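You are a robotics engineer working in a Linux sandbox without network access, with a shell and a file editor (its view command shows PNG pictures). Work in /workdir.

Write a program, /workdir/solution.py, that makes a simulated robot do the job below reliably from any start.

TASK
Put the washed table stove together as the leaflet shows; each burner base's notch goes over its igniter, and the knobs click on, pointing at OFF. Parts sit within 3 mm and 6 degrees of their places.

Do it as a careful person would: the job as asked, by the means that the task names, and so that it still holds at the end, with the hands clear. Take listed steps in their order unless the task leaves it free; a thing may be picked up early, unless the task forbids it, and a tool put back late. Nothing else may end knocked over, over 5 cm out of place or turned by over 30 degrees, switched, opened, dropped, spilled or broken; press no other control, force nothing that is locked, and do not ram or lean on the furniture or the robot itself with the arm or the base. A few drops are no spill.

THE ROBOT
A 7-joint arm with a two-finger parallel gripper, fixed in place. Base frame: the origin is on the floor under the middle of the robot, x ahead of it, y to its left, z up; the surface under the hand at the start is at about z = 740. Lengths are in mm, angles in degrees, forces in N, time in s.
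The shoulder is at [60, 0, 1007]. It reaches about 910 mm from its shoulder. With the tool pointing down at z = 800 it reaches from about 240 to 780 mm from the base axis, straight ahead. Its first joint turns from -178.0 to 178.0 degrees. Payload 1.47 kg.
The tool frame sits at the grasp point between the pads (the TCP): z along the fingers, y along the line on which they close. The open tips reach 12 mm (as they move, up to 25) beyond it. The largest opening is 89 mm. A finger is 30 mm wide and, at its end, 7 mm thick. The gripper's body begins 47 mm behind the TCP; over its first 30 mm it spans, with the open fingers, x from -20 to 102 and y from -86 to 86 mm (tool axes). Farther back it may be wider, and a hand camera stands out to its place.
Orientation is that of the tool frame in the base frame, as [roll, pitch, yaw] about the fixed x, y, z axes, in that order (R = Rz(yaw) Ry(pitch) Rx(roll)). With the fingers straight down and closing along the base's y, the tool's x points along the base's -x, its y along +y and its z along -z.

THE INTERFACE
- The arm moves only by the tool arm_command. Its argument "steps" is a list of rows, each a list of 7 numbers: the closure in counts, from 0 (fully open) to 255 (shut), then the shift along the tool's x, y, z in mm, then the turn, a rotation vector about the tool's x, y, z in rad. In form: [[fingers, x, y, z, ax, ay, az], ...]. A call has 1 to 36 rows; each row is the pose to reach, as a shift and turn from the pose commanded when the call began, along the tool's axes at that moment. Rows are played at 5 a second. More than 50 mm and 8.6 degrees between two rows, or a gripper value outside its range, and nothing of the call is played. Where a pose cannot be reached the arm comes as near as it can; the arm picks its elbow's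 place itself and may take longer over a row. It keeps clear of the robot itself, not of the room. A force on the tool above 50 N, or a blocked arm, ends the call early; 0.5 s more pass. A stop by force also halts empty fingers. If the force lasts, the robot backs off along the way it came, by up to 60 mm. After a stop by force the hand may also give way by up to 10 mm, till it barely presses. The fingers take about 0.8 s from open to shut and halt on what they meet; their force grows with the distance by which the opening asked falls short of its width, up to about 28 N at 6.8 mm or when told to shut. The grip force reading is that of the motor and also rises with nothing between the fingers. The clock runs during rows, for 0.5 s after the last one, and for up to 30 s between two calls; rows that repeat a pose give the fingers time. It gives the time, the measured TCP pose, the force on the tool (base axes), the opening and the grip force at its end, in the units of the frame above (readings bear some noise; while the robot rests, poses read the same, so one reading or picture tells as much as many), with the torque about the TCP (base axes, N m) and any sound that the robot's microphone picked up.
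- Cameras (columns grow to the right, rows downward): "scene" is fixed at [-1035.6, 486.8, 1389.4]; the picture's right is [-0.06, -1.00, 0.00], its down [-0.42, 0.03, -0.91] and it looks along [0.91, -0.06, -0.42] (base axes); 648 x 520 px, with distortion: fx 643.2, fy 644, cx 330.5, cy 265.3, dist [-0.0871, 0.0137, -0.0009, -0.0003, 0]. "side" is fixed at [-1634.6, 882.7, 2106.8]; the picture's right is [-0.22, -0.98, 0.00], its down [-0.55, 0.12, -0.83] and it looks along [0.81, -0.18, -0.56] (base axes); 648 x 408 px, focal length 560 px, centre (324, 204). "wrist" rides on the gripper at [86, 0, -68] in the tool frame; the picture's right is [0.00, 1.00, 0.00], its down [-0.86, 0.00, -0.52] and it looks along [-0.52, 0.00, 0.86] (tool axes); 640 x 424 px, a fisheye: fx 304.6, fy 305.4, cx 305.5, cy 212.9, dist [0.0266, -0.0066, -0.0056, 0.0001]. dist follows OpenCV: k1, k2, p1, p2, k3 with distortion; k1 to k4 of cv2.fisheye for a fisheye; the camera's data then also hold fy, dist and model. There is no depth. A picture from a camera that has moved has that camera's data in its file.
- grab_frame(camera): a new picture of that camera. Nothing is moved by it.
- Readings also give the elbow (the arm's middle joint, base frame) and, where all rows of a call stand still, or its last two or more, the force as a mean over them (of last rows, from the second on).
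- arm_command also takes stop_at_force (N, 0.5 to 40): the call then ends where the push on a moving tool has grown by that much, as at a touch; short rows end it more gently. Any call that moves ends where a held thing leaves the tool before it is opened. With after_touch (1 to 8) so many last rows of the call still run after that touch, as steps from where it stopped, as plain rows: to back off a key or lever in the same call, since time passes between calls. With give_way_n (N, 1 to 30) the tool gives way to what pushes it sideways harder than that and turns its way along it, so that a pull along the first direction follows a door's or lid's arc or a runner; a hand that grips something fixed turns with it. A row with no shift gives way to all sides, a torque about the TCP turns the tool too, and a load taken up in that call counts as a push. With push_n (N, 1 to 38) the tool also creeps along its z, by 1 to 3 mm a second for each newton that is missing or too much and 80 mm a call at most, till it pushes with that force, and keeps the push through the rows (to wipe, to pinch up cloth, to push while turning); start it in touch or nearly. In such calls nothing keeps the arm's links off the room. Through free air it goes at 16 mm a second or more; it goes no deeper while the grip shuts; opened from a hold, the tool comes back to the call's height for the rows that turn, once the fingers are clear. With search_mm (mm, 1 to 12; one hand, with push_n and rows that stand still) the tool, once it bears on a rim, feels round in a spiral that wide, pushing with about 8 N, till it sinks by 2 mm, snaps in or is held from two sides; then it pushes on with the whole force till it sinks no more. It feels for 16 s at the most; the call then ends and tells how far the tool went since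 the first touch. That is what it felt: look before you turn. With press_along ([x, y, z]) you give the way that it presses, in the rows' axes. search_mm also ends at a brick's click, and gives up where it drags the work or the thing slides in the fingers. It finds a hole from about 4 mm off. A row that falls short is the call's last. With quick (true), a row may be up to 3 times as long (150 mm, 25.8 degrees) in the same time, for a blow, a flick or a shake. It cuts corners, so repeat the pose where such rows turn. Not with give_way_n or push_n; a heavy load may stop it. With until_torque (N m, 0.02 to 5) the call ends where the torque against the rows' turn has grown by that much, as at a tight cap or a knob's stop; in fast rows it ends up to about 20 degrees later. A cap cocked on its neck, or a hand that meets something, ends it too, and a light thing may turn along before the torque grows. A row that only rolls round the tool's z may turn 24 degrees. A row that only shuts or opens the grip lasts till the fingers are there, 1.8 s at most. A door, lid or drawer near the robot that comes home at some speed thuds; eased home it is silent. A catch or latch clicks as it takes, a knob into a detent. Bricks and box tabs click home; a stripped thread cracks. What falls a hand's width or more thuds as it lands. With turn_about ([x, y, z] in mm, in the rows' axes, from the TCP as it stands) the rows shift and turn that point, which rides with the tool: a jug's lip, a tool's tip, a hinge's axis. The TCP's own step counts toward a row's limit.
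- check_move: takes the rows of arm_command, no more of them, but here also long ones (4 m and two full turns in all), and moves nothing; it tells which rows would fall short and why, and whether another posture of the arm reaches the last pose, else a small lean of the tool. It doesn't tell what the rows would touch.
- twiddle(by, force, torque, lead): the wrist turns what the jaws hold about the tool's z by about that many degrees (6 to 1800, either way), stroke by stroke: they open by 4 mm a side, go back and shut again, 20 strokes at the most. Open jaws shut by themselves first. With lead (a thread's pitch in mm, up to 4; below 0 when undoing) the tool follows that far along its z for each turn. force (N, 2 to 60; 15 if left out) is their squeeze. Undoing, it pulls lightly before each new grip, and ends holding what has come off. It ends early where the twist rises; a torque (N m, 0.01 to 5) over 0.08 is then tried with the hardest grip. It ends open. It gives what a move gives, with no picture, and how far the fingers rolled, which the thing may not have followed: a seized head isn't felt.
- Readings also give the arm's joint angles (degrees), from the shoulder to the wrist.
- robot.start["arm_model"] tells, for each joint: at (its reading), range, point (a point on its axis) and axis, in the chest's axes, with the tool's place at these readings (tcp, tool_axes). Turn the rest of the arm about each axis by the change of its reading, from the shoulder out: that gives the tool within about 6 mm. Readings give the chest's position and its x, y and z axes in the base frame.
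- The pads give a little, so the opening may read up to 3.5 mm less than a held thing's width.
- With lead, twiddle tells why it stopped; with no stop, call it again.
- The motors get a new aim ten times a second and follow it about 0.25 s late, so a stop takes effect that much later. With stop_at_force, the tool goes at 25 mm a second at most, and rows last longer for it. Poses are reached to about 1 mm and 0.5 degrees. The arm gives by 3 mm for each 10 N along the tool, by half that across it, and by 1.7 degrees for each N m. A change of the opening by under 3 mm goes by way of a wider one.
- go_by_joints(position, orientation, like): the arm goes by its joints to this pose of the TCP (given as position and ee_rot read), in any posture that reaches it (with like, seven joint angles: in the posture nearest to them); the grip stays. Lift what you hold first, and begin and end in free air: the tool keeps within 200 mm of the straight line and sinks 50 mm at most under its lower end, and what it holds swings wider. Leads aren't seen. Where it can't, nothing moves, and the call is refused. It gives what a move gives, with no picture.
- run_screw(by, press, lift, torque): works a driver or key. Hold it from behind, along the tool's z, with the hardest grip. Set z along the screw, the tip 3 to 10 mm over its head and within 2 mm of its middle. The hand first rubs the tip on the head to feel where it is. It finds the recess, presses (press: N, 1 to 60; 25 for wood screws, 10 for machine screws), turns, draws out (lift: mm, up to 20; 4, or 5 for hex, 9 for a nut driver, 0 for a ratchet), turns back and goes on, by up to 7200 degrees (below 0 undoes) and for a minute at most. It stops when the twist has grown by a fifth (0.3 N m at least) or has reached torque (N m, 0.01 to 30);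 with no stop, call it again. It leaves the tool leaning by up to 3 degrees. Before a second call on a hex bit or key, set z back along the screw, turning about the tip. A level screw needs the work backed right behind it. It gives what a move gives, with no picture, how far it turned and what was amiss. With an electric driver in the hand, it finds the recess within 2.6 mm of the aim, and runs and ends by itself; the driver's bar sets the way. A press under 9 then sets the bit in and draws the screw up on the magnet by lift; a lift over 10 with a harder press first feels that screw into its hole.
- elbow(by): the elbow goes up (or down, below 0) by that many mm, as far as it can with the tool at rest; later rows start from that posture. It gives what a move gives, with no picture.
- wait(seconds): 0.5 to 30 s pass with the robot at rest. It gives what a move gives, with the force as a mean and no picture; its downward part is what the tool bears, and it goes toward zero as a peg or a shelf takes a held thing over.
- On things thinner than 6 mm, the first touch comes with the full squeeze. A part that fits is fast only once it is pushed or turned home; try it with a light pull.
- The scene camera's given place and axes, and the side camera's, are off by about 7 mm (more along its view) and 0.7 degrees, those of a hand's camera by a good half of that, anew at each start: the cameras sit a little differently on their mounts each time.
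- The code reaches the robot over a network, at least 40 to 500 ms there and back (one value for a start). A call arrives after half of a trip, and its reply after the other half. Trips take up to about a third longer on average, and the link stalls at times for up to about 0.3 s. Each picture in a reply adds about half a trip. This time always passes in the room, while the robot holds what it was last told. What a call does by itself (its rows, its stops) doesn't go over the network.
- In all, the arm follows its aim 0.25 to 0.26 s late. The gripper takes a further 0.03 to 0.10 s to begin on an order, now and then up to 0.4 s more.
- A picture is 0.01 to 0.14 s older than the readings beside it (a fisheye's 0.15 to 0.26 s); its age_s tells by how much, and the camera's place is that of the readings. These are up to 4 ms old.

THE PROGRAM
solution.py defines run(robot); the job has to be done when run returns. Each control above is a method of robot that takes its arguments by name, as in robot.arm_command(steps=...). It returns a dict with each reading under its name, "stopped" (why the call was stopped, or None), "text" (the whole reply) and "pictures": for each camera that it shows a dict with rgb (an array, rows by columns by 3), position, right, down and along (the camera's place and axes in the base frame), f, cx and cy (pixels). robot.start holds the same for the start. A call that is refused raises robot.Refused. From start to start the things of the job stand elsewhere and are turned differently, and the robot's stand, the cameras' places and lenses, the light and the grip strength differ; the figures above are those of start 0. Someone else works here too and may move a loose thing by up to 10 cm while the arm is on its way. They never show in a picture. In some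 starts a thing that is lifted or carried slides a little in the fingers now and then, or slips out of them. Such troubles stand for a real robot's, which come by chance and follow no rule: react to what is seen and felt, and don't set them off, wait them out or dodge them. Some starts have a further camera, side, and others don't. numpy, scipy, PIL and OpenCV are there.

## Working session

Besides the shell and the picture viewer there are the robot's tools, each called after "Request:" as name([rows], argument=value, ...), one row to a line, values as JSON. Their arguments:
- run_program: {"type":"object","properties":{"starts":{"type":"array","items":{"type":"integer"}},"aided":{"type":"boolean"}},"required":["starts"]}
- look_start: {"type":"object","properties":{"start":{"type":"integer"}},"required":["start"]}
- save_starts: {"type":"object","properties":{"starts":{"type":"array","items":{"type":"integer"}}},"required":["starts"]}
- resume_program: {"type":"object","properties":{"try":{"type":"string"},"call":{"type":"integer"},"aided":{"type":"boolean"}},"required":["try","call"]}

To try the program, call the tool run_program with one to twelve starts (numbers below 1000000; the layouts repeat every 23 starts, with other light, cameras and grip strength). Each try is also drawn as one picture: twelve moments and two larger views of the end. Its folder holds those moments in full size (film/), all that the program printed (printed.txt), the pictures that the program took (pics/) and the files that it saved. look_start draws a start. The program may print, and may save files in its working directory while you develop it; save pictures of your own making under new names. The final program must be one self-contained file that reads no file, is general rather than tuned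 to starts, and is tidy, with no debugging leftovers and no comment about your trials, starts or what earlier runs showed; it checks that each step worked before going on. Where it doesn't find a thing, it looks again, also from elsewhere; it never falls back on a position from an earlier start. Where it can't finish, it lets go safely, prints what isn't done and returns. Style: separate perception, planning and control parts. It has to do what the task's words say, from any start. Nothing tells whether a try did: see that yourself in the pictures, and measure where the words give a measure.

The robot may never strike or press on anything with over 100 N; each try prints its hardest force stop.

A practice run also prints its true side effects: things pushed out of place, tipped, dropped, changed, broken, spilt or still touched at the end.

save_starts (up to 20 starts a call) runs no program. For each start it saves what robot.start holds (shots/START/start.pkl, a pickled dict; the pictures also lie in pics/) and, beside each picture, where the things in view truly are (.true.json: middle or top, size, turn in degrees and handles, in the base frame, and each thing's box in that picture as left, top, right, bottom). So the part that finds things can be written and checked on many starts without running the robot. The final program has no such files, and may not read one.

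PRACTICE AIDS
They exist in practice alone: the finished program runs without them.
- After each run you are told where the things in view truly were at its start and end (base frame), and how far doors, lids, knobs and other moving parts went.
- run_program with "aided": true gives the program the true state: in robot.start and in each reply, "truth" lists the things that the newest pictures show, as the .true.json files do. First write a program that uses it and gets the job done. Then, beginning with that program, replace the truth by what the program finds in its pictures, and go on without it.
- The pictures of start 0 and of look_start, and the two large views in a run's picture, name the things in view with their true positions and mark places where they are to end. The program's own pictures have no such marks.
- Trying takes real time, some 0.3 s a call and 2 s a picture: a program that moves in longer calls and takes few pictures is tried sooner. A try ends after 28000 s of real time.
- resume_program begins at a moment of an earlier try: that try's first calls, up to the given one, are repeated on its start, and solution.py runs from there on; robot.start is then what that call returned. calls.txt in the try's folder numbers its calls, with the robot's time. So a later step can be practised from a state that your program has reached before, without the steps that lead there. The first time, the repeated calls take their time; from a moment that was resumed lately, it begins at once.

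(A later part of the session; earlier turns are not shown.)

```bash
cd /workdir; sed -n 420,970p solution.py
```

```text
def knob_outline(kind, eye):
    skirt = drum(kind.radius, 0.4, KNOB_SKIRT, 0.5, eye, OFF_DARK, 64)
    sight = eye - skirt[:, :3]
    hidden = np.zeros(len(skirt), bool)
    for z in np.linspace(KNOB_SKIRT, kind.height, 6):
        crossing = skirt[:, :3] + sight * ((z - skirt[:, 2]) / np.maximum(sight[:, 2], 1.0))[:, None]
        hidden |= (np.abs(crossing[:, :2]) < np.add(KNOB_BAR, 1.2)).all(1)
    top = KNOB_STRIPE
    return np.vstack([skirt[~hidden],
                      line((2, 1.55, top), (14, 1.55, top), Y, OFF_LIGHT, 10),
                      line((2, -1.55, top), (14, -1.55, top), -Y, OFF_LIGHT, 10),
                      line((1, -0.8, top), (1, 0.8, top), -X, OFF_LIGHT, 3),
                      line((15, -0.8, top), (15, 0.8, top), X, OFF_LIGHT, 3)])


def grate_outline(kind, eye):
    return np.vstack([wire(a, b, eye, count) for (a, b), count in zip(GRATE_WIRES, itertools.cycle((12, 0, 0, 6)))
                      if count])


OUTLINES = {"pan": pan_outline, "base": base_outline, "ring": ring_outline, "cap": cap_outline,
            "knob": knob_outline, "grate": grate_outline}


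def outline_of(kind):
    return lambda eye: OUTLINES[kind.family](kind, eye)


def burner_outline(side, eye):
    at = shift(BURNER_X[side])
    eye = eye - at[:3, 3]
    jet, pedestal = drum(JET_RADII[side], 5.2, 19.3, 1.5, eye, OFF_STUD, 32), drum(26.55, 0.4, 4.6, 1.2, eye, ANY_TONE, 32)
    return placed(np.vstack([jet, pedestal]), at)


def stem_outline(side, eye):
    at = shift(BURNER_X[side], STEM_Y)
    eye = eye - at[:3, 3]
    collar = drum(7.4, 0.0, 3.2, 0.8, eye, ANY_TONE, 16)
    return placed(np.vstack([drum(2.8, 3.0, 12.8, 0.8, eye, OFF_STUD, 16), collar[facing(collar, eye) > -0.15]]), at)


def bare_stove_outline(eye):
    return np.vstack([outline(side, eye) for side in (0, 1) for outline in (burner_outline, stem_outline)])


def stove_marks(scene):
    """The outline of what shows where the stove stands, now that parts cover some of it."""
    def marks(side, eye):
        at = shift(BURNER_X[side], STEM_Y, KNOB.seat) @ spin(Z * 90)
        yield placed(knob_outline(KNOB, apply(inverse(at), eye)), at) if scene.fitted("knob", side) else stem_outline(side, eye)
        if not scene.fitted("base", side):
            yield burner_outline(side, eye)

    return lambda eye: np.vstack([samples for side in (0, 1) for samples in marks(side, eye)])


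def match_edges(view, samples, reach):
    """Looks for each sample's edge along its normal in the picture, up to `reach` pixels off.

    Gives the pixel offsets, how these change as the points move, and which were seen and found."""
    points = samples[:, :3]
    pixels = view.project(points)
    slopes = np.stack([view.project(points + 0.1 * axis) - pixels for axis in (X, Y, Z)], -1) / 0.1
    tangents = unit(np.einsum("nij,nj->ni", slopes, samples[:, 3:6]))
    normals = tangents[:, ::-1] * (-1, 1)
    gains = np.einsum("ni,nij->nj", normals, slopes)
    signs = np.where((gains * samples[:, 6:9]).sum(1) < 0, -1.0, 1.0)[:, None]
    normals, gains = normals * signs, gains * signs

    steps = np.arange(-reach - 1.25, reach + 1.26, 0.25)
    tones, paired = samples[:, 9:12], samples[:, 12] > 0

    def change_at(middles):
        track = middles[:, None] + normals[:, None] * steps[:, None]
        profile = sum(view.colours(track + tangents[:, None] * along, smooth=cv2.INTER_CUBIC) for along in (-0.8, 0, 0.8)) / 3
        return profile[:, 6:] - profile[:, :-6]

    change = change_at(pixels)
    strength = np.where(tones.any(1)[:, None], np.einsum("nsc,nc->ns", change, tones), np.linalg.norm(change, axis=2))
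    if paired.any():
        opposite = -np.einsum("nsc,nc->ns", change_at(view.project(points - samples[:, 6:9] * samples[:, 12:])), tones)
        opposite = cv2.dilate(np.maximum(opposite, 0), np.ones((1, 5), np.uint8))
        strength[paired] = np.sqrt(np.maximum(strength, 0) * opposite)[paired]
    before, here, after = strength[:, :-2], strength[:, 1:-1], strength[:, 2:]
    steps = steps[4:-4]
    merit = np.sqrt(np.maximum(here, 0)) * ((here >= before) & (here > after) & (here > 9)) * np.exp(-0.7 * (steps / reach) ** 2)
    rows, best = np.arange(len(points)), merit.argmax(1)
    a, b, c = before[rows, best], here[rows, best], after[rows, best]
    offsets = steps[best] + 0.25 * np.clip(0.5 * (a - c) / np.minimum(a - 2 * b + c, -1e-6), -1, 1)
    seen = view.shows(pixels)
    if view.scene:
        seen &= ~view.scene.hides(points, view.eye)
    return offsets, gains, seen, seen & (merit[rows, best] > 0)


def twist_rows(points, gains, frame):
    """How the offsets change with a shift along, and a turn about, the axes of a frame."""
    return np.hstack([gains @ frame[:3, :3], np.radians(np.cross(points - frame[:3, 3], gains) @ frame[:3, :3])])


def twist(vector):
    return shift(*vector[:3]) @ spin(vector[3:])


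@dataclass
class Fit:
    pose: np.ndarray
    support: float      # share of the outline in sight that lies on edges, in the worst view
    seen: float         # share of the outline that is in sight, in the best view


EDGE_NOISE, VIEW_PLAY = 0.7, 0.15
COARSE, FINE = (7, 5, 3.5, 2.5, 1.8, 1.5), (3, 2, 1.5, 1.5)


def fit_outline(outline, start, views, spread, reaches=COARSE, frame=None, mount_spread=None):
    """Fits a pose to the edges in some views, each of which may be a little off by itself.

    `spread` tells how far the pose may be from `start`, as a shift along and a turn about the
    axes of `frame`. With `mount_spread` the camera's mount is corrected in the same fit."""
    frame = start if frame is None else frame
    inside = inverse(frame) @ start
    spread = np.r_[spread, mount_spread or np.ones(6), np.full(3 * len(views), VIEW_PLAY)]
    state = np.zeros(len(spread))
    pose, mount = start, views[0].mount.copy()

    def measure(index, reach):
        view, there = views[index], shift(*state[12 + 3 * index:15 + 3 * index]) @ pose
        samples = placed(outline(apply(inverse(there), view.eye)), there)
        return (samples[:, :3],) + match_edges(view, samples, reach)

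    for reach in reaches:
        rows, targets = [], []
        for index, view in enumerate(views):
            points, offsets, gains, _, found = measure(index, reach)
            block = np.zeros((len(points), len(spread)))
            block[:, :6] = twist_rows(points, gains, frame @ shift(*state[:3]))
            block[:, 12 + 3 * index:15 + 3 * index] = gains
            if mount_spread:
                block[:, 6:12] = -twist_rows(points, gains, view.camera)
            rows.append(block[found])
            targets.append(offsets[found])
        rows, targets = np.vstack(rows), np.concatenate(targets)
        step = np.zeros(len(spread))
        for scale in (0.7 * reach, 0.45 * reach, 0.3 * reach, 0.3 * reach):
            weights = 1 / (1 + ((targets - rows @ step) / scale) ** 2) ** 1.5 / max(EDGE_NOISE, 0.4 * reach) ** 2
            step = np.linalg.solve(rows.T @ (rows * weights[:, None]) + np.diag(spread ** -2),
                                   rows.T @ (weights * targets) - state / spread ** 2)
        state += step
        pose = frame @ twist(state[:6]) @ inside
        if mount_spread:
            views[0].mount[:] = mount @ twist(state[6:12])

    supports, shares = [], []
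    for index in range(len(views)):
        _, offsets, _, seen, found = measure(index, 1.5)
        shares.append(seen.mean())
        if seen.sum() >= 12:
            supports.append((found & (np.abs(offsets) < 1.0)).sum() / seen.sum())
    return Fit(pose, min(supports, default=0.0), max(shares))


# ======================================================================================
# Perception: finding the stove
# ======================================================================================


def brassiness(colours, white=(1.0, 1.0, 1.0)):
    red, green, blue = np.moveaxis(colours / white, -1, 0)
    return (np.minimum(red, 1.5 * green) - blue) / (red + 12)


def brass_spots(view):
    """The pixels at the middle of small patches that are much yellower than what is round them."""
    yellow = cv2.GaussianBlur(brassiness(view.image).astype(np.float32), (0, 0), 0.7)
    peaks = cv2.morphologyEx(yellow, cv2.MORPH_TOPHAT, np.ones((45, 45), np.uint8))
    _, _, stats, middles = cv2.connectedComponentsWithStats(((peaks > 0.22) & (view.clear > 0)).astype(np.uint8))
    return middles[1:][stats[1:, cv2.CC_STAT_AREA] >= 4]


def stove_guesses(view, top):
    """Poses that put both jets and at least one knob stem on brass spots, the best first."""
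    spots = brass_spots(view)
    jets, stems = view.on_plane(spots, top + 14), view.on_plane(spots, top + 8)
    guesses = []
    for i, j in itertools.permutations(range(len(spots)), 2):
        span = jets[j] - jets[i]
        if abs(np.linalg.norm(span) / (BURNER_X[1] - BURNER_X[0]) - 1) < 0.1:
            pose = level_pose((jets[i] + jets[j]) / 2 - 14 * Z, bearing(span))
            misses = [np.linalg.norm(stems - apply(pose, (x, STEM_Y, 8)), axis=1).min() for x in BURNER_X]
            if min(misses) < 15:
                guesses.append((np.minimum(misses, 20).sum(), pose))
    return [pose for _, pose in sorted(guesses, key=lambda guess: guess[0])]


def find_bare_stove(view):
    guesses = stove_guesses(view, TABLE_GUESS + STOVE_HEIGHT)[:6]
    fits = [fit_outline(bare_stove_outline, pose, [view], (8, 8, 12, 0.5, 0.5, 4), FINE) for pose in guesses]
    fits = [fit for fit in fits if fit.support > 0.6 and fit.seen > 0.7]
    return max(fits, key=lambda fit: fit.support).pose if fits else None


def find_stove_again(scene, view):
    """The stove where it was, or else where a pair of knob stems nearby shows it; or None."""
    guesses = [scene.stove]
    for a, b in itertools.permutations(view.on_plane(brass_spots(view), scene.top + 8), 2):
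        if abs(np.linalg.norm(b - a) - (BURNER_X[1] - BURNER_X[0])) < 5:
            guesses.append(level_pose((a + b) / 2 - 8 * Z, bearing(b - a)) @ shift(y=-STEM_Y))
    for guess in guesses:
        if apart(guess, scene.stove) < 110 and abs(wrap(bearing(guess[:3, 1]) - scene.back)) < 45:
            fit = fit_outline(stove_marks(scene), guess, [view], (4, 4, 0.02, 0.02, 0.02, 2), (4,) + FINE)
            if fit.support > 0.55 and fit.seen > 0.7:
                return fit.pose
    return None


def calibrate(stove, views):
    """Corrects the camera's mount from several views of the bare stove, and gives the stove's fit."""
    mount = views[0].mount
    stove = level_pose(stove[:3, 3], bearing(stove[:3, 0]))
    studs = np.array([(x, y, z) for x in BURNER_X for y, z in ((0, 12), (STEM_Y, 8))])
    spots = [brass_spots(view) for view in views]
    spread = np.array((10, 10, 10, 0.02, 0.02, 3, 5, 5, 5, 0.7, 0.7, 0.7))
    state, start, start_mount = np.zeros(12), stove, mount.copy()
    for reach in (20, 12, 6, 3, 2):
        rows, targets = [np.diag(1 / spread)], [-state / spread]
        points = apply(stove, studs)
        for view, found in zip(views, spots):
            if len(found):
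                pixels = view.project(points)
                slopes = np.stack([view.project(points + axis) - pixels for axis in (X, Y, Z)], -1)
                misses = found[np.linalg.norm(found - pixels[:, None], axis=2).argmin(1)] - pixels
                weights = view.shows(pixels) / (1 + (misses ** 2).sum(1) / reach ** 2)
                for k in (0, 1):
                    block = np.hstack([twist_rows(points, slopes[:, k], stove), -twist_rows(points, slopes[:, k], view.camera)])
                    rows.append(block * weights[:, None])
                    targets.append(misses[:, k] * weights)
        state += np.linalg.lstsq(np.vstack(rows), np.concatenate(targets), rcond=None)[0]
        stove = start @ twist(state[:6])
        mount[:] = start_mount @ twist(state[6:])
    return fit_outline(bare_stove_outline, stove, views, (3, 3, 3, 0.02, 0.02, 1), FINE, mount_spread=(3, 3, 3, 0.5, 0.5, 0.5))


def white_balance(stove, views):
    """The tint of the light, from the stove's white top where that is not overexposed."""
    points = apply(stove, grid(np.linspace(-190, 190, 40), np.linspace(-215, 90, 32), 0))
    colours = np.vstack([view.colours(pixels)[view.shows(pixels)] for view in views for pixels in [view.project(points)]])
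    colours = colours[(colours.max(1) < max(240, np.percentile(colours.max(1), 10))) & (colours.max(1) > 90)]
    return np.median(colours / colours[:, :1], axis=0)


# ======================================================================================
# Perception: finding the loose parts
# ======================================================================================


def is_teal(colours, white):
    red, green, _ = np.moveaxis(colours / white, -1, 0)
    return green > 1.2 * red + 2


def is_glare(colours):
    return colours[..., 0] > 225


def is_brass(colours, white):
    """Where brass glares its red is clipped, and only green against blue still tells."""
    _, green, blue = np.moveaxis(colours / white, -1, 0)
    return (brassiness(colours, white) > 0.3) | (is_glare(colours) & (blue < 0.87 * green))


def board_points(scene, views, middle):
    """Points of the drying boards round a place."""
    steps = np.arange(-90, 91, 3.0)
    points = grid(middle[0] + steps, middle[1] + steps, scene.table + BOARD_HEIGHT)
    teal = np.zeros(points.shape[:2], np.uint8)
    for view in views:
        pixels = view.project(points)
        teal |= is_teal(view.colours(pixels), scene.white) & view.shows(pixels)
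    return points[cv2.morphologyEx(teal, cv2.MORPH_OPEN, np.ones((2, 2), np.uint8)) > 0]


class Chart:
    """A view redrawn as a map of the level plane at the height z, and the edges' directions in it."""

    STEP = 1.25

    def __init__(self, view, middle, half, z):
        steps = np.arange(-half, half + 0.1, self.STEP)
        self.points = grid(middle[0] + steps, middle[1] + steps, z)
        pixels = view.project(self.points)
        self.shown = cv2.erode(view.shows(pixels).astype(np.uint8), np.ones((3, 3), np.uint8)).astype(np.float32)
        self.image = cv2.GaussianBlur(view.colours(pixels), (0, 0), 0.9)
        dx, dy = (cv2.Sobel(self.image, cv2.CV_32F, *order) / 8 for order in ((1, 0), (0, 1)))
        weight = self.shown / ((dx * dx + dy * dy).sum(2) + 30)
        self.doubled = (dx * dx - dy * dy).sum(2) * weight, 2 * (dx * dy).sum(2) * weight

    @staticmethod
    def _match(image, kernel):
        return cv2.filter2D(image, -1, kernel.astype(np.float32), borderType=cv2.BORDER_CONSTANT)

    def _kernel_axes(self, radius):
        steps = np.arange(-int(radius / self.STEP) - 3, int(radius / self.STEP) + 4) * self.STEP
        return np.meshgrid(steps, steps)

    def circles(self, radius):
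        """For each place, how much of a circle round it lies on edges."""
        x, y = self._kernel_axes(radius)
        band, angle = np.exp(-(np.hypot(x, y) - radius) ** 2), 2 * np.arctan2(y, x)
        band /= band.sum()
        score = self._match(self.doubled[0], band * np.cos(angle)) + self._match(self.doubled[1], band * np.sin(angle))
        return score / np.maximum(self._match(self.shown, band), 0.7)

    def dark_lines(self):
        grey = self.image @ np.float32(OFF_DARK)
        closed = cv2.morphologyEx(grey, cv2.MORPH_CLOSE, cv2.getStructuringElement(cv2.MORPH_ELLIPSE, (13, 13)))
        return cv2.GaussianBlur(np.clip((closed - grey) / (0.3 * closed + 10), 0, 1) * self.shown, (0, 0), 1.0)

    def wires(self, lines, segments):
        """For each place, how much of these segments round it lies on dark lines."""
        x, _ = self._kernel_axes(GRATE.radius)
        kernel = np.zeros(x.shape, np.float32)
        for ends in segments[:, :, :2] / self.STEP + len(x) // 2:
            cv2.line(kernel, *(tuple(int(round(c)) for c in end) for end in ends), 1.0)
        return self._match(lines, kernel / kernel.sum())

    def peaks(self, score, least, most):
        rows, columns = np.nonzero((score >= cv2.dilate(score, np.ones((17, 17), np.uint8))) & (score > least))
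        order = np.argsort(-score[rows, columns])[:most]
        return list(zip(rows[order], columns[order]))


def top_colours(view, pose, radii, z):
    """The colours on circles of a part's top, as far as they are in sight."""
    pixels = view.project(apply(pose, np.multiply.outer(radii, radial(np.arange(0, 360, 15.0))) + z * Z))
    colours = view.colours(pixels)[view.shows(pixels)]
    return colours if len(colours) else np.zeros((1, 3))


def turned_to_notch(kind, view, pose):
    angles = np.arange(0, 360, 3.0)
    radii = kind.radius - np.array([2.0, 3.5, 5.0])
    pixels = view.project(apply(pose, np.multiply.outer(radii, radial(angles)) + BASE_BODY * Z))
    red = np.log(view.colours(pixels)[..., 0].mean(0) + 20)
    half = int(np.degrees(NOTCH_HALF / kind.radius) / 3)
    within = np.mean([np.roll(red, k) for k in range(-half, half + 1)], axis=0)
    beside = np.array([np.roll(red, half + 4), np.roll(red, -half - 4)])
    contrast = np.maximum(beside.min(0) - within, 0.6 * (within - beside.max(0)))
    return pose @ spin(Z * angles[np.argmax(contrast * view.shows(pixels).all(0))])


def turned_to_pointer(view, pose):
    """The knob turned and tilted so that its white stripe is where the view shows one."""
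    offsets = grid(np.arange(-7, 7.1), np.arange(-7, 7.1), 0).reshape(-1, 3)
    offsets = offsets[np.linalg.norm(offsets, axis=1) <= 7.2]
    yaws = np.arange(0, 360, 7.5)
    marks = grid(np.linspace(2.5, 13.5, 5), (0, -3.8, 3.8), KNOB_STRIPE)
    points = np.stack([apply(spin(Z * yaw), marks) for yaw in yaws])[:, None] + offsets[None, :, None, None]
    grey = view.colours(view.project(apply(pose, points)).reshape(len(yaws), -1, 2)).mean(-1).reshape(points.shape[:-1])
    contrast = (grey[:, :, 0] - grey[:, :, 1:].max(2)).mean(-1) * (1 - 0.01 * np.linalg.norm(offsets, axis=1))
    turn, offset = np.unravel_index(contrast.argmax(), contrast.shape)
    tilt = np.degrees(np.cross(Z, offsets[offset]) / (KNOB.height - 6))
    return pose @ shift(z=6) @ spin(tilt) @ shift(z=-6) @ spin(Z * yaws[turn])


def looks_right(kind, view, pose, white):
    """Whether the colours at this pose are those of such a part."""
    if kind is GRATE:
        return True
    around = np.percentile(top_colours(view, pose, (kind.radius + 8, kind.radius + 16), 0).mean(1), 80)
    if kind is KNOB:
        skirt = np.median(top_colours(view, pose, (11, 15), KNOB_SKIRT).mean(1))
        stripe = view.colours(view.project(apply(pose, grid((4, 8, 12), (0,), KNOB_STRIPE)))).mean()
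        return skirt < 1.1 * around and stripe > 1.4 * skirt + 15
    radii, z = {"pan": ((34, 42, 48), 1.5), "base": ((kind.bore + 7, kind.radius - 3), BASE_BODY),
                "ring": ((kind.bore + 2.5, kind.radius - 2.5), kind.height),
                "cap": ((3, 0.4 * kind.radius, 0.75 * kind.radius), kind.height)}[kind.family]
    colours = top_colours(view, pose, radii, z)
    brass, teal, glare = is_brass(colours, white), is_teal(colours, white), is_glare(colours)
    if kind.family == "ring":
        return brass.mean() > 0.2 and (brass | glare).mean() > 0.7
    if kind.family == "cap":
        grey = colours.mean(1)
        dark = np.median(grey) < 1.35 * around and np.percentile(grey, 20) < 135
        return dark and brass.mean() < 0.1 and teal.mean() < 0.15 and glare.mean() < 0.25
    return brass.mean() < 0.3 and teal.mean() < 0.25


def loose_spread(kind):
    """How far a part may be from where one view first shows it."""
    tilt = {"pan": 5, "grate": 3, "base": 6}.get(kind.family, 10)
    return 6, 6, 5, tilt, tilt, 8 if kind.period else 0.01


def fit_part(kind, pose, views, spread, reaches=COARSE):
    return fit_outline(outline_of(kind), pose, views, spread, reaches, pose @ shift(z=0.7 * kind.height))


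def first_guesses(kinds, view, middle, half, floor):
    """Level poses, standing on the height `floor`, at which the kinds' main edges show."""
    chart = Chart(view, middle, half, floor + 11)
    for kind in kinds:
        if kind is GRATE:
            charts = [Chart(view, middle, half, floor + z) for z in (3, PRONG_HEIGHT)]
            lines = [each.dark_lines() for each in charts]
            yaws = np.arange(0, 90, 3.0)
            scores = np.array([sum(share * each.wires(dark, apply(spin(Z * yaw), GRATE_WIRES[first::4]))
                                   for share, each, dark, first in zip((0.6, 0.4), charts, lines, (0, 3))) for yaw in yaws])
            for peak in chart.peaks(scores.max(0), 0.33, 3):
                yield kind, level_pose((*chart.points[peak][:2], floor), yaws[scores[:, peak[0], peak[1]].argmax()])
            continue
        score = chart.circles(kind.radius - (kind is PAN))
        if kind.family == "ring":
            score = (score + chart.circles(kind.bore)) / 2
        for peak in chart.peaks(score, 0.36, 8):
            yield kind, shift(*chart.points[peak][:2], floor)


def spot_parts(kinds, view, middle, half, floor, white):
    """The parts of these kinds that one view shows within a square of the plane at the height `floor`."""
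    parts = []
    for kind, pose in first_guesses(kinds, view, middle, half, floor):
        if kind is KNOB:
            pose = turned_to_pointer(view, pose)
        if not looks_right(kind, view, pose, white):
            continue
        reaches = np.maximum(np.array((4, 3, 2, 1.5, 1, 1)) / view.mm_per_pixel(pose[:3, 3]), 1.5).round(1)
        if kind.family == "base":
            pose = fit_part(kind, pose, [view], loose_spread(kind)[:5] + (0.01,), reaches[:3]).pose
            pose = turned_to_notch(kind, view, pose)
        fit = fit_part(kind, pose, [view], loose_spread(kind), reaches)
        if fit.support > 0.6 and fit.seen > 0.55 and looks_right(kind, view, fit.pose, white):
            sight = unit(view.eye - fit.pose[:3, 3])
            parts.append(Part(kind, fit.pose, fit.support - 0.3 * (1 - fit.seen) - 0.3 * (1 - sight[2])))
    return parts


def overlap(a, b):
    if (a.kind is GRATE) != (b.kind is GRATE):
        return False
    return apart(a.pose, b.pose) < 0.6 * (a.kind.radius + b.kind.radius)


def distinct(parts):
    """Of candidates that claim the same place, the best."""
    kept = []
    for part in sorted(parts, key=lambda part: -part.support - 0.15 * (part.kind is PAN)):
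        if not any(overlap(part, other) for other in kept):
            kept.append(part)
    return kept


def parts_on_table(scene, view, middle=None, half=None):
    """The loose parts that one view shows on the table and the boards."""
    if middle is None:
        middle, half = view.eye, min(1.05 * (view.eye[2] - scene.table), 340)
    parts = spot_parts(scene.loose_kinds, view, middle, half, scene.table + 5, scene.white)
    return distinct([part for part in parts if scene.could_be_loose(part) and not scene.over_stove(part.middle)])


def parts_on_stove(scene, view, kind):
    """The parts of one kind that lie on the stove without having been put in place."""
    parts = []
    for floor in (3, 14, 26) if kind.radius < 40 else (5,):
        parts += spot_parts([kind], view, scene.at(0, -26), 215, scene.top + floor, scene.white)
    return distinct([part for part in parts if scene.could_be_loose(part) and scene.over_stove(part.middle)])


# ======================================================================================
# Perception: a part from close by
# ======================================================================================


def refit(part, view, white):
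    """The part as one close view shows it near where it was, or None."""
    near = spot_parts([part.kind], view, part.middle, part.kind.radius + 45, part.pose[2, 3], white)
    fit = fit_part(part.kind, part.pose, [view], loose_spread(part.kind))
    if fit.seen > 0.55 and fit.support > 0.6 and looks_right(part.kind, view, fit.pose, white):
        near.append(Part(part.kind, fit.pose, fit.support))
    near = [other for other in near if apart(other.pose, part.pose) < 25]
    return max(near, key=lambda other: other.support, default=None)


def fit_resting(scene, part, views):
    """Fits a part to some views, flat on the table, a board or the stove unless they show otherwise."""
    kind = part.kind
    free = fit_part(kind, part.pose, views, loose_spread(kind), (12,) + COARSE)
    floor = min((scene.table, scene.table + BOARD_HEIGHT, scene.top), key=lambda z: abs(z - free.pose[2, 3]))
    start = level_pose((*apply(free.pose, Z * 0.7 * kind.height)[:2], floor), tilt_and_yaw(free.pose)[1])
    flat = fit_part(kind, start, views, (2, 2, 0.05, 0.05, 0.05, 3 if kind.period else 0.01), FINE)
    return flat if abs(free.pose[2, 3] - floor) < 2.5 and flat.support > free.support - 0.08 else free


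def fit_held(kind, view, hand, spread, reaches=FINE, drop=0.0):
    """Fits the part between the pads; `spread` is in the tool's axes, about the pads."""
    pads = view.tool @ shift(z=tip_reach(view.opening) - 5)
    return fit_outline(outline_of(kind), shift(z=-drop) @ view.tool @ inverse(hand), [view], spread, reaches, pads)


def hand_after_closing(kind, view, hand):
    """The tool's pose in the part's frame once the pads have closed on it and pushed it between them."""
    fit = fit_held(kind, view, hand, (1, 1.5, 0.3, 0.7, 0.7, 2 if kind.period else 1), (5,) + FINE)
    if fit.support > 0.55 and fit.seen > 0.4:
        return inverse(fit.pose) @ view.tool
    return hand_after_carrying(kind, view, hand)


def turned_in_hand(kind, view, pose):
    """The held part turned to where the sides of its notch or stripe show, if they have clearly moved."""
    def share(turn):
        turned = pose @ spin(Z * turn)
        samples = outline_of(kind)(apply(inverse(turned), view.eye))
        sides = samples[np.abs(samples[:, 3]) > 0.9999]
        offsets, _, _, found = match_edges(view, placed(sides[np.abs(sides[:, 1]) < 4], turned), 1.5)
        return (found & (np.abs(offsets) < 1.2)).mean()

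    shares = {turn: share(turn) for turn in range(-24, 25)}
    turn = max(shares, key=lambda turn: shares[turn] - 0.005 * abs(turn))
    return pose @ spin(Z * turn) if shares[turn] > max(0.55, shares[0] + 0.33 + 0.005 * abs(turn)) else pose


def hand_after_carrying(kind, view, hand):
    """The tool's pose in the part's frame, which may have slid down, swung or turned."""
    swing = 4 if kind.radius > 40 else 1.5
    spread = (0.6, 0.6, 2, 3 if kind is GRATE else 1, swing, {"base": 0.2, "knob": 3}.get(kind.family, 1.5))
    best = -np.inf, None
    for drop, reaches in [(0, FINE)] + [(drop, (4,) + FINE) for drop in (2.5, 5, 7.5, 10)] + [(0, (14, 10) + COARSE)]:
        fit = fit_held(kind, view, hand, np.multiply(spread, 3 if reaches[0] > 4 else 1), reaches, drop)
        merit = fit.support - 0.01 * drop - 0.1 * (reaches[0] > 4)
        best = max(best, (merit, fit), key=lambda pair: pair[0])
        if best[0] > 0.75:
            break
    pose = best[1].pose if best[1].support > 0.5 else view.tool @ inverse(hand)
    return inverse(turned_in_hand(kind, view, pose) if kind.period == 360 else pose) @ view.tool


def fit_placed(part, place, views):
    """Fits a part that has been set down, both from where it was let go and from its place."""
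    spread = (3, 3, 3, 4, 4, 5 if part.kind.period else 0.01)
    starts = part.pose, level_pose(place[:3, 3], tilt_and_yaw(part.pose)[1])
    return max((fit_part(part.kind, start, views, spread) for start in starts), key=lambda fit: fit.support)


def is_seated(kind, pose, seat):
    miss = inverse(seat) @ pose
    turned = abs(wrap(tilt_and_yaw(miss)[1], kind.period)) if kind.period else 0
    level = tilt_of(miss) < min(4.5, 120 / kind.radius)
    return level and np.linalg.norm(miss[:2, 3]) < 2.4 and abs(miss[2, 3]) < 1.9 and turned < 5

# ======================================================================================
```

```bash
cd /workdir; sed -n 970,1475p solution.py
```

```text
# ======================================================================================
# Planning: the arm's reach
# ======================================================================================


def tool_pose(point, yaw, lean=0.0, roll=0.0):
    """The hand pointing down with its camera toward `yaw`; a lean swings the tips that way too."""
    return level_pose(point, yaw) @ spin(-lean * Y) @ spin(roll * X) @ TOOL_DOWN


class Reach:
    """The arm's kinematics with the elbow up, and paths on which the wrist never winds past its end."""

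    LOW = np.array([-170, -75, -1, 36, -75, 14, -164])
    HIGH = np.array([170, 100, 1, 166, 75, 140, 164])

    def __init__(self, start):
        model, chest = start["arm_model"], np.array(start["chest position"], float)
        self.at = np.array(model["at"], float)
        self.points = np.array(model["point"], float) + chest
        self.axes = unit(np.array(model["axis"], float))
        self.tool = shift(*(np.array(model["tcp"]) + chest))
        self.tool[:3, :3] = np.array(model["tool_axes"], float).T
        self.shoulder = self.points[1]

    def azimuth(self, point):
        return bearing(point - self.shoulder)

    def wind(self, pose):
        """How far the camera is turned from facing straight away from the shoulder."""
        return wrap(tilt_and_yaw(pose @ TOOL_DOWN)[1] - self.azimuth(pose[:3, 3]))

    def _forward(self, joints):
        pose, points, axes = np.eye(4), [], []
        for point, axis, angle in zip(self.points, self.axes, joints - self.at):
            points.append(apply(pose, point))
            axes.append(pose[:3, :3] @ axis)
            turn = spin(axis * angle)
            turn[:3, 3] = point - turn[:3, :3] @ point
            pose = pose @ turn
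        pose, axes = pose @ self.tool, np.array(axes)
        return pose, np.hstack([np.radians(np.cross(axes, pose[:3, 3] - points)) / 5, axes]).T

    def joints(self, pose):
        """The joint angles for a pose, or None if it is not well within reach."""
        joints = np.array([self.azimuth(pose[:3, 3]), 15, 0, 105, 0, 60, -self.wind(pose)])
        free = [0, 1, 3, 4, 5, 6]
        for _ in range(14):
            now, slopes = self._forward(joints)
            miss = np.concatenate([(pose[:3, 3] - now[:3, 3]) / 5, turn_vector(pose @ inverse(now))])
            if np.linalg.norm(miss) < 0.2:
                return joints if ((joints > self.LOW) & (joints < self.HIGH)).all() else None
            slopes = slopes[:, free]
            step = np.linalg.solve(slopes.T @ slopes + 0.002 * np.eye(6), slopes.T @ miss)
            joints[free] += step * min(1.0, 30 / np.abs(step).max())
        return None

    def reaches(self, *poses):
        return all(self.joints(pose) is not None for pose in poses)

    def path(self, waypoints, step, turn):
        """Poses along straight legs through the waypoints, at most `step` and `turn` apart."""
        marks = []
        for pose in waypoints:
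            tilt = tilt_and_yaw(pose @ TOOL_DOWN)[0]
            marks.append(np.r_[pose[:3, 3], tilt, self.azimuth(pose[:3, 3]) + self.wind(pose)])
        poses = []
        for a, b in zip(marks, marks[1:]):
            count = int(np.ceil(max(np.linalg.norm((b - a)[:3]) / step, np.linalg.norm((b - a)[3:]) / turn, 1)))
            for mark in np.linspace(a, b, count + 1)[1:]:
                poses.append(shift(*mark[:3]) @ spin(mark[3:6]) @ spin(mark[6] * Z) @ TOOL_DOWN)
        return poses


def view_pose(target, distance, yaw, lean, aim=0.0):
    """The tool pose that shows the target from a distance, `aim` degrees off the fingers' side."""
    turned = tool_pose((0, 0, 0), yaw, lean)
    slant = np.radians(CAMERA_SLANT - aim)
    sight = np.array([-np.sin(slant), 0, np.cos(slant)])
    return moved_to(turned, np.asarray(target) - apply(turned, CAMERA_PLACE + distance * sight))


# ======================================================================================
# Planning: room for the hand
# ======================================================================================


def stove_cloud():
    xs, ys = np.linspace(*STOVE_X, 68), np.linspace(*STOVE_Y, 41)
    walls = [grid(a, b, z) for a, b in ((xs, STOVE_Y), (STOVE_X, ys)) for z in (0, -15, -30, -45, -60)]
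    studs = [grid(BURNER_X, (0,), 20), grid(BURNER_X, (STEM_Y,), 13), grid((140, 150, 160), (107,), -30)]
    along = np.linspace(-22, 22, 8)
    ribs = [grid(x + a, b, RIB_HEIGHT) for x in BURNER_X for a, b in ((along, RIB_FACES), (RIB_FACES, along))]
    return np.vstack([points.reshape(-1, 3) for points in walls + studs + ribs + [grid(xs[::3], ys[::3], 0)]])


def leaflet_cloud(half_width):
    """The slope behind the stove that is left to the leaflet."""
    xs = np.linspace(-half_width, half_width, 32)
    return np.vstack([grid(xs, (150 + 0.55 * h,), h - STOVE_HEIGHT)[0] for h in np.arange(0, 280, 14)])


def box_gap(points, boxes):
    """The least distance from some points to some boxes; below 0 if one is inside."""
    if not len(points):
        return np.inf
    over = np.abs(points[:, None] - boxes.mean(1)) - (boxes[:, 1] - boxes[:, 0]) / 2
    return float((np.linalg.norm(np.maximum(over, 0), axis=2) + np.minimum(over.max(2), 0)).min())


def lowest_tip(tool, opening):
    return apply(tool, np.vstack([box_corners(box) for box in finger_boxes(opening)[:2]]))[:, 2].min()


class Room:
    """The obstacles as points, to tell how far the hand and what it holds stay from them."""

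    FIXED = stove_cloud()

    def __init__(self, scene, without=None):
        clouds = [apply(part.pose, CLOUDS[part.kind]) for part in scene.parts if part is not without]
        self.points = np.vstack([apply(scene.stove, np.vstack([self.FIXED, leaflet_cloud(180)])), scene.boards] + clouds)
        self.doubtful = apply(scene.stove, leaflet_cloud(240))
        self.table = scene.table

    @staticmethod
    def _hand_gap(points, tool, opening):
        local = apply(inverse(tool), points)
        local = local[(np.abs(local - (30, 0, -130)) < (110, 120, 190)).all(1)]
        return min(box_gap(local[local[:, 2] > -95], finger_boxes(opening)), box_gap(local, HAND_BOXES) - 4)

    def gap(self, tool, opening):
        if lowest_tip(tool, opening) < self.table + 0.3:
            return -1.0
        return min(self._hand_gap(self.points, tool, opening), 30.0)

    def side_gap(self, tool, opening):
        """The gap to what stands higher than the fingertips."""
        return min(self._hand_gap(self.points[self.points[:, 2] > lowest_tip(tool, opening)], tool, opening), 30.0)

    def leaflet_gap(self, tool, opening):
        return min(self._hand_gap(self.doubtful, tool, opening), 30.0)

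    def load_gap(self, kind, pose):
        half = GRATE_HALF + WIRE if kind is GRATE else kind.radius
        local = apply(inverse(pose), self.points)
        if kind is not GRATE:
            local = np.column_stack([np.hypot(local[:, 0], local[:, 1]), np.zeros(len(local)), local[:, 2]])
        return box_gap(local, np.array([[(-half, -half, 0), (half, half, kind.height)]], float))


# ======================================================================================
# Planning: grasps, views and paths
# ======================================================================================


@dataclass(eq=False)
class Grasp:
    hand: np.ndarray    # the tool's pose in the part's frame
    width: float        # of the part between the pads
    play: float         # how much wider the fingers come and go
    cost: float

    @property
    def opening(self):
        return self.width + self.play


def pad_on(point, yaw, lean, roll, width, depth, along=0.0):
    """The tool pose that has a point between the pads, `depth` from their ends."""
    return tool_pose(point, yaw, lean, roll) @ shift(x=-along, z=depth - tip_reach(width))


def upright_grasps(width, low, high, yaws, plays, leans=(0, 10, -10, 20, -20, 28)):
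    """Grasps on two opposite sides of a part, with the pads reaching from its height `low` up."""
    for yaw, lean, play in itertools.product(yaws, leans, plays):
        along, slant = -np.clip(lean / 3, -6, 6), np.radians(abs(lean))
        depth = ((high - low) / 2 - (15 - abs(along)) * np.sin(slant)) / np.cos(slant)
        hand = pad_on(Z * (low + high) / 2, yaw, lean, 0, width, depth, along)
        yield Grasp(hand, width, play, 0.08 * abs(lean) + 0.1 * (plays[0] - play))


def grasps_for(kind):
    yaws = np.arange(0, 360, 10.0)
    if kind is PAN:
        pinches = list(upright_grasps(5, PAN_LIP, kind.height, (90, -90), (10,), (0, 8, -8)))
        return [Grasp(spin(Z * yaw) @ shift(PAN_PINCH) @ pinch.hand, pinch.width, pinch.play, 3 * pinch.cost)
                for yaw in yaws for pinch in pinches]
    if kind is GRATE:
        return [Grasp(pad_on(radial(yaw) * 52 + PRONG_HEIGHT * Z, yaw + turn, lean, roll, 2 * WIRE, 20), 2 * WIRE, 16,
                      0.06 * np.hypot(lean, roll) + (turn == 0))
                for yaw, turn, lean, roll in itertools.product((45, 135, 225, 315), (180, 0), *[(0, 10, -10, 20, -20)] * 2)]
    low, high = {"base": (2, BASE_BODY), "ring": (2, kind.height), "cap": (4, kind.height), "knob": (1.5, KNOB_SKIRT)}[kind.family]
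    grasps = list(upright_grasps(2 * kind.radius, low, high, yaws, (14, 8)))
    if kind.family == "base":
        for grasp in grasps:
            grasp.cost += 2 * grasp.hand[0, 1] ** 4
    if kind is KNOB:
        grasps += upright_grasps(2 * KNOB_BAR[0], KNOB_SKIRT + 1.2, kind.height, (90, -90), (14, 8))
        for grasp in grasps:
            grasp.cost += 2.5
        grasps += upright_grasps(2 * KNOB_BAR[1], KNOB_SKIRT + 1.2, kind.height, (0, 180), (14, 8))
    return grasps


def place_of(scene, kind, side):
    """Where a part is to end, with its notch to the igniter in front or its pointer to OFF."""
    point = scene.at(BURNER_X[side], STEM_Y if kind is KNOB else 0, kind.seat)
    return level_pose(point, scene.back + (180 if kind.family == "base" else 0))


def seat_of(scene, kind, side):
    """That place, shifted onto the middle of the part below if that is what takes it."""
    place = place_of(scene, kind, side)
    below = scene.fitted({"ring": "base", "cap": "ring"}.get(kind.family), side)
    return moved_to(place, (*below.middle[:2], place[2, 3])) if below else place


def raised(pose, height):
    return shift(z=height) @ pose


def backed(tool, distance):
    return tool @ shift(z=-distance)


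class Planner:
    """Chooses grasps, views and paths."""

    APPROACH, EASY_REACH = 40.0, 480.0

    def __init__(self, reach, scene):
        self.reach, self.scene = reach, scene
        self.tried = []     # tool poses of earlier grasps; a second attempt avoids them

    def _hand_cost(self, room, tool, grasp, rise):
        """How awkward it is to have the hand there, and to get to it; infinite if it can't be."""
        wind = abs(self.reach.wind(tool))
        if wind > 160 or min(room.gap(tool, grasp.width), room.gap(tool, grasp.opening)) < 0.3:
            return np.inf
        gap = min(room.side_gap(backed(tool, back), grasp.opening) for back in (0, 15, self.APPROACH))
        if gap < 1 or not self.reach.reaches(tool, backed(tool, self.APPROACH), raised(tool, rise)):
            return np.inf
        return 0.6 * max(0, 9 - gap) + 0.1 * max(0, 15 - room.leaflet_gap(tool, grasp.opening)) + (wind / 120) ** 2

    def landing(self, kind, seat, grasp, hand, room):
        """The cheapest of the seat's equal turns for a part that is held so, and its cost."""
        step = kind.period or 15
        seats = sorted((seat @ spin(Z * turn) for turn in np.arange(0, 360, step)), key=lambda pose: abs(self.reach.wind(pose @ hand)))
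        best = np.inf, None
        for pose in seats:
            if (self.reach.wind(pose @ hand) / 120) ** 2 < best[0] - 0.05:
                best = min(best, (self._hand_cost(room, pose @ hand, grasp, 60), pose), key=lambda pair: pair[0])
        return best

    def grasp(self, part, seat):
        """The best grasp with which a part can be both taken and set on its seat, or None."""
        room = Room(self.scene, without=part)
        rise = max(30.0, self.scene.top + 20 - part.pose[2, 3])

        def least(grasp):
            return grasp.cost + (self.reach.wind(part.pose @ grasp.hand) / 120) ** 2

        best = np.inf, None
        for grasp in sorted(grasps_for(part.kind), key=least):
            if least(grasp) >= best[0]:
                break
            tool = part.pose @ grasp.hand
            cost = grasp.cost + self._hand_cost(room, tool, grasp, rise)
            cost += 1.5 * self.scene.hides(part.pose[:3, 3], apply(tool, CAMERA_PLACE))
            cost += 3 * sum(apart(tool, other) < 12 and tool[:3, 0] @ other[:3, 0] > 0.9 for other in self.tried)
            if cost < best[0] - 0.05:
                cost += self.landing(part.kind, seat, grasp, grasp.hand, room)[0]
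                best = min(best, (cost, grasp), key=lambda pair: pair[0])
        return best[1]

    def perches(self, azimuth):
        """Poses high above the table: where the upper arm is upright and can roll on the spot, and farther out."""
        return [tool_pose((*(self.reach.shoulder + distance * radial(azimuth))[:2], self.scene.table + 360), azimuth)
                for distance in (self.EASY_REACH, self.EASY_REACH + 100)]

    def viewpoint(self, target, distance, choices):
        """The first of the (yaw, lean, aim) choices that is in reach and clear, or None."""
        room = Room(self.scene)
        for extra, (yaw, lean, aim) in itertools.product((0, 35, 70), choices):
            pose = view_pose(target, distance + extra, yaw, lean, aim)
            if min(room.gap(pose, FULL_OPENING), room.leaflet_gap(pose, FULL_OPENING) + 5) >= 12 and self.reach.reaches(pose):
                return pose
        return None

    def overhead(self, target, distance, yaw=None, aslant=False):
        """A view of the target from as nearly above as the arm allows, or else from one side."""
        out = self.reach.azimuth(target)
        yaws = sorted(out + np.array([0, 45, -45, 90, -90, 135, -135]), key=lambda y: abs(wrap(y - (out if yaw is None else yaw))))
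        slants = ((0, 3), (10, 0)) if aslant else ((20, 11), (8, 16), (0, 14), (30, 10), (-15, 0))
        return self.viewpoint(target, distance, [(y, lean, aim) for lean, aim in slants for y in yaws])

    def _climb(self, pose, z):
        """Waypoints up to the height z: straight above the pose, then toward easy reach if they must."""
        top = raised(pose, max(0.0, z - pose[2, 3]))
        if z <= pose[2, 3] or self.reach.reaches(top):
            return [top]
        out = (pose[:3, 3] - self.reach.shoulder) * (1, 1, 0)
        easier = shift(*(unit(out) * np.sign(self.EASY_REACH - np.linalg.norm(out)) * 12))
        poses = [pose]
        while pose[2, 3] < z - 0.1:
            pose = raised(pose, min(20.0, z - pose[2, 3]))
            for _ in range(8):
                if self.reach.reaches(pose):
                    break
                pose = easier @ pose
            poses = poses + [pose] if apart(pose, poses[0]) > 1 else [pose]
        return poses

    def route(self, start, goal, opening, load=None):
        """Waypoints from start to goal, straight or up, across and down, as low as leaves a safe gap.

        `load` is the part in the fingers and its pose in the tool's frame."""
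        room = Room(self.scene, load[0] if load else None)

        def gap(pose):
            doubt = room.leaflet_gap(pose, opening)
            hand = min(room.gap(pose, opening), max(doubt + 15, 4 + 0.02 * doubt))
            return min(hand, room.load_gap(load[0].kind, pose @ load[1])) if load else hand

        def inward(pose):
            x, y, _ = apply(inverse(self.scene.stove), pose[:3, 3])
            return moved_to(pose, (*self.scene.at(x, np.clip(y, -60, 0))[:2], pose[2, 3]))

        def ways():
            yield [start, goal]
            lowest, highest = sorted((start[2, 3], goal[2, 3]))
            for z in np.r_[np.arange(lowest + 20, highest, 20), highest + np.array([0, 25, 50, 80, 120])]:
                up, down = self._climb(start, z), self._climb(goal, z)[::-1]
                yield up + down
                yield up + [inward(up[-1]), inward(down[0])] + down

        best = 2.0, None
        for way in ways():
            poses = [way[0]] + self.reach.path(way, 20, 12)
            least = np.inf
            for pose in poses:
                least = min(least, gap(pose))
                if least <= best[0]:
                    break
            if least > best[0] and self.reach.reaches(*(pose for pose in poses[::3] + way if not np.allclose(pose, start))):
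                best = least, way + [goal]
                if least >= 14:
                    break
        if best[1] is None:
            return None
        return [pose for before, pose in zip([start] + best[1], best[1]) if not np.allclose(before, pose)] or [goal]

# ======================================================================================
# Control
# ======================================================================================


class Trouble(Exception):
    """A step did not work out; it may be tried again."""


class Stuck(Exception):
    """The job cannot be finished."""


class Arm:
    """Moves the hand in straight lines and takes its pictures.

    Single readings scatter round the commanded pose, so `aim` follows that pose by dead reckoning
    and is only drawn toward them, the more so the greater its variance `doubt` has grown."""

    MOST_ROWS, ROW_TURN, DRIFT = 34, 7.8, 0.004

    def __init__(self, robot):
        self.robot = robot
        self.reading = robot.start
        self.reach = Reach(robot.start)
        self.mount = np.eye(4)
        self.camera_place, self.offset = CAMERA_PLACE, np.zeros(3)
        self.counts = 0
        self.aim, self.doubt = self.tool, 1.0
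        self.snaps = 0

    @property
    def tool(self):
        pose = shift(*(self.reading["position"] + self.offset))
        pose[:3, :3] = Rotation.from_euler("xyz", self.reading["ee_rot"], degrees=True).as_matrix()
        return pose

    @property
    def opening(self):
        return float(self.reading["grip_width"])

    @property
    def roll(self):
        """How far the upper arm has rolled from the posture with the elbow up."""
        return abs(self.reading["joint angles"][2])

    def look(self):
        picture = self.robot.grab_frame(camera="wrist")["pictures"]["wrist"]
        tool = self.tool
        view = View(picture, moved_to(tool, picture["position"] - tool[:3, :3] @ self.camera_place), self.opening, self.mount)
        view.reading = tool
        return view

    def match_readings(self, views):
        """Takes out the steady offset between the tool's readings and the camera's given places."""
        rows = [np.hstack([view.reading[:3, :3], np.eye(3)]) for view in views] + [0.5 * np.eye(3, 6)]
        gaps = [view.given[:3, 3] - view.reading[:3, 3] for view in views] + [0.5 * CAMERA_PLACE]
        self.camera_place, offset = np.linalg.lstsq(np.vstack(rows), np.concatenate(gaps), rcond=None)[0].reshape(2, 3)
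        self.offset = self.offset + offset
        self.aim = shift(*offset) @ self.aim

    def _call(self, control, aim=None, **arguments):
        try:
            self.reading = reading = control(**arguments)
        except self.robot.Refused as refusal:
            raise Trouble(f"a move was refused ({refusal})") from refusal
        self.snaps += "snap" in str(reading.get("heard"))
        miss = inverse(aim) @ self.tool if aim is not None else None
        if miss is None or reading["stopped"] or np.linalg.norm(miss[:3, 3]) > 7 or np.linalg.norm(turn_vector(miss)) > 1.5:
            self.aim, self.doubt = self.tool, 2.0
            return
        way = np.linalg.norm(aim[:3, 3] - self.aim[:3, 3])
        self.doubt += (self.DRIFT * way) ** 2 + 0.3
        trust = self.doubt / (self.doubt + 1 + way / 50)
        self.aim = aim @ twist(np.r_[trust * miss[:3, 3], 0.35 * turn_vector(miss)])
        self.doubt *= 1 - trust

    def _play(self, poses, **options):
        back = inverse(self.aim)
        rows = [[self.counts, *map(float, local[:3, 3]), *map(float, np.radians(turn_vector(local)))]
                for local in (back @ pose for pose in poses)]
        self._call(self.robot.arm_command, poses[-1], steps=rows, **options)

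    def _check_arrival(self, goal, within=8.0):
        if self.reading["stopped"]:
            raise Trouble("the arm was " + self.reading["stopped"])
        miss = inverse(goal) @ self.tool
        if np.linalg.norm(miss[:3, 3]) > within or np.linalg.norm(turn_vector(miss)) > 3:
            raise Trouble("the arm fell short of its aim")

    def follow(self, waypoints, step=45.0, rest=1):
        """Goes through the waypoints; raises Trouble if the arm is stopped or falls short."""
        poses = self.reach.path([self.aim] + list(waypoints), step, self.ROW_TURN)
        while poses:
            back = inverse(self.aim)
            turned = [np.linalg.norm(turn_vector(back @ pose)) > 165 for pose in poses[:self.MOST_ROWS]]
            count = turned.index(True) if any(turned) else len(turned)
            rows, poses = poses[:count], poses[count:]
            self._play(rows + rows[-1:] * (0 if poses else rest))
            self._check_arrival(rows[-1])

    def probe(self, goal, force, step):
        """Goes slowly toward the goal; tells whether it met something on the way."""
        step = max(step, np.linalg.norm(goal[:3, 3] - self.aim[:3, 3]) / (self.MOST_ROWS - 1))
        poses = self.reach.path([self.aim, goal], step, self.ROW_TURN)
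        self._play(poses + poses[-1:], stop_at_force=force)
        if "force" in (self.reading["stopped"] or ""):
            return True
        self._check_arrival(goal, 4 + 0.45 * force)
        return False

    def _push_down(self, poses, force, **options):
        self._play(poses, push_n=force, press_along=(self.aim[:3, :3].T @ -Z).tolist(), **options)
        self.aim = moved_to(self.aim, (*self.aim[:2, 3], self.tool[2, 3]))

    def wiggle_in(self, radius, force):
        """Pushes down lightly while going round in circles that widen and close again."""
        shares = np.linspace(0, 1, self.MOST_ROWS)
        offsets = radial(1440 * shares) * radius * np.sqrt(4 * shares * (1 - shares))[:, None]
        self._push_down([shift(*offset) @ self.aim for offset in offsets], force)

    def feel_in(self, width, force):
        """Feels round in a spiral for the place where the held part sinks."""
        self._push_down([self.aim] * 3, force, search_mm=width)
        self.aim = self.tool

    def swing_to(self, pose):
        """Goes by the joints, to the posture with the elbow up."""
        angles = Rotation.from_matrix(pose[:3, :3]).as_euler("xyz", degrees=True)
        joints = self.reach.joints(pose)
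        if joints is None:
            raise Trouble("the pose is out of reach")
        self._call(self.robot.go_by_joints, position=pose[:3, 3].tolist(), orientation=angles.tolist(), like=joints.tolist())
        self._check_arrival(pose)

    def lift_elbow(self):
        """Brings the elbow back up if it has wandered off to one side."""
        if self.roll > 40:
            with suppress(Trouble):
                self._call(self.robot.elbow, self.aim, by=200)

    def set_opening(self, opening):
        """Sets the opening for the moves that follow."""
        self.counts = int(np.clip(round((FULL_OPENING + 0.6 - opening) / 0.352), 0, 255))

    def grip(self, opening):
        self.set_opening(opening)
        self._play([self.aim] * 3)


# ======================================================================================
# The job
# ======================================================================================
```

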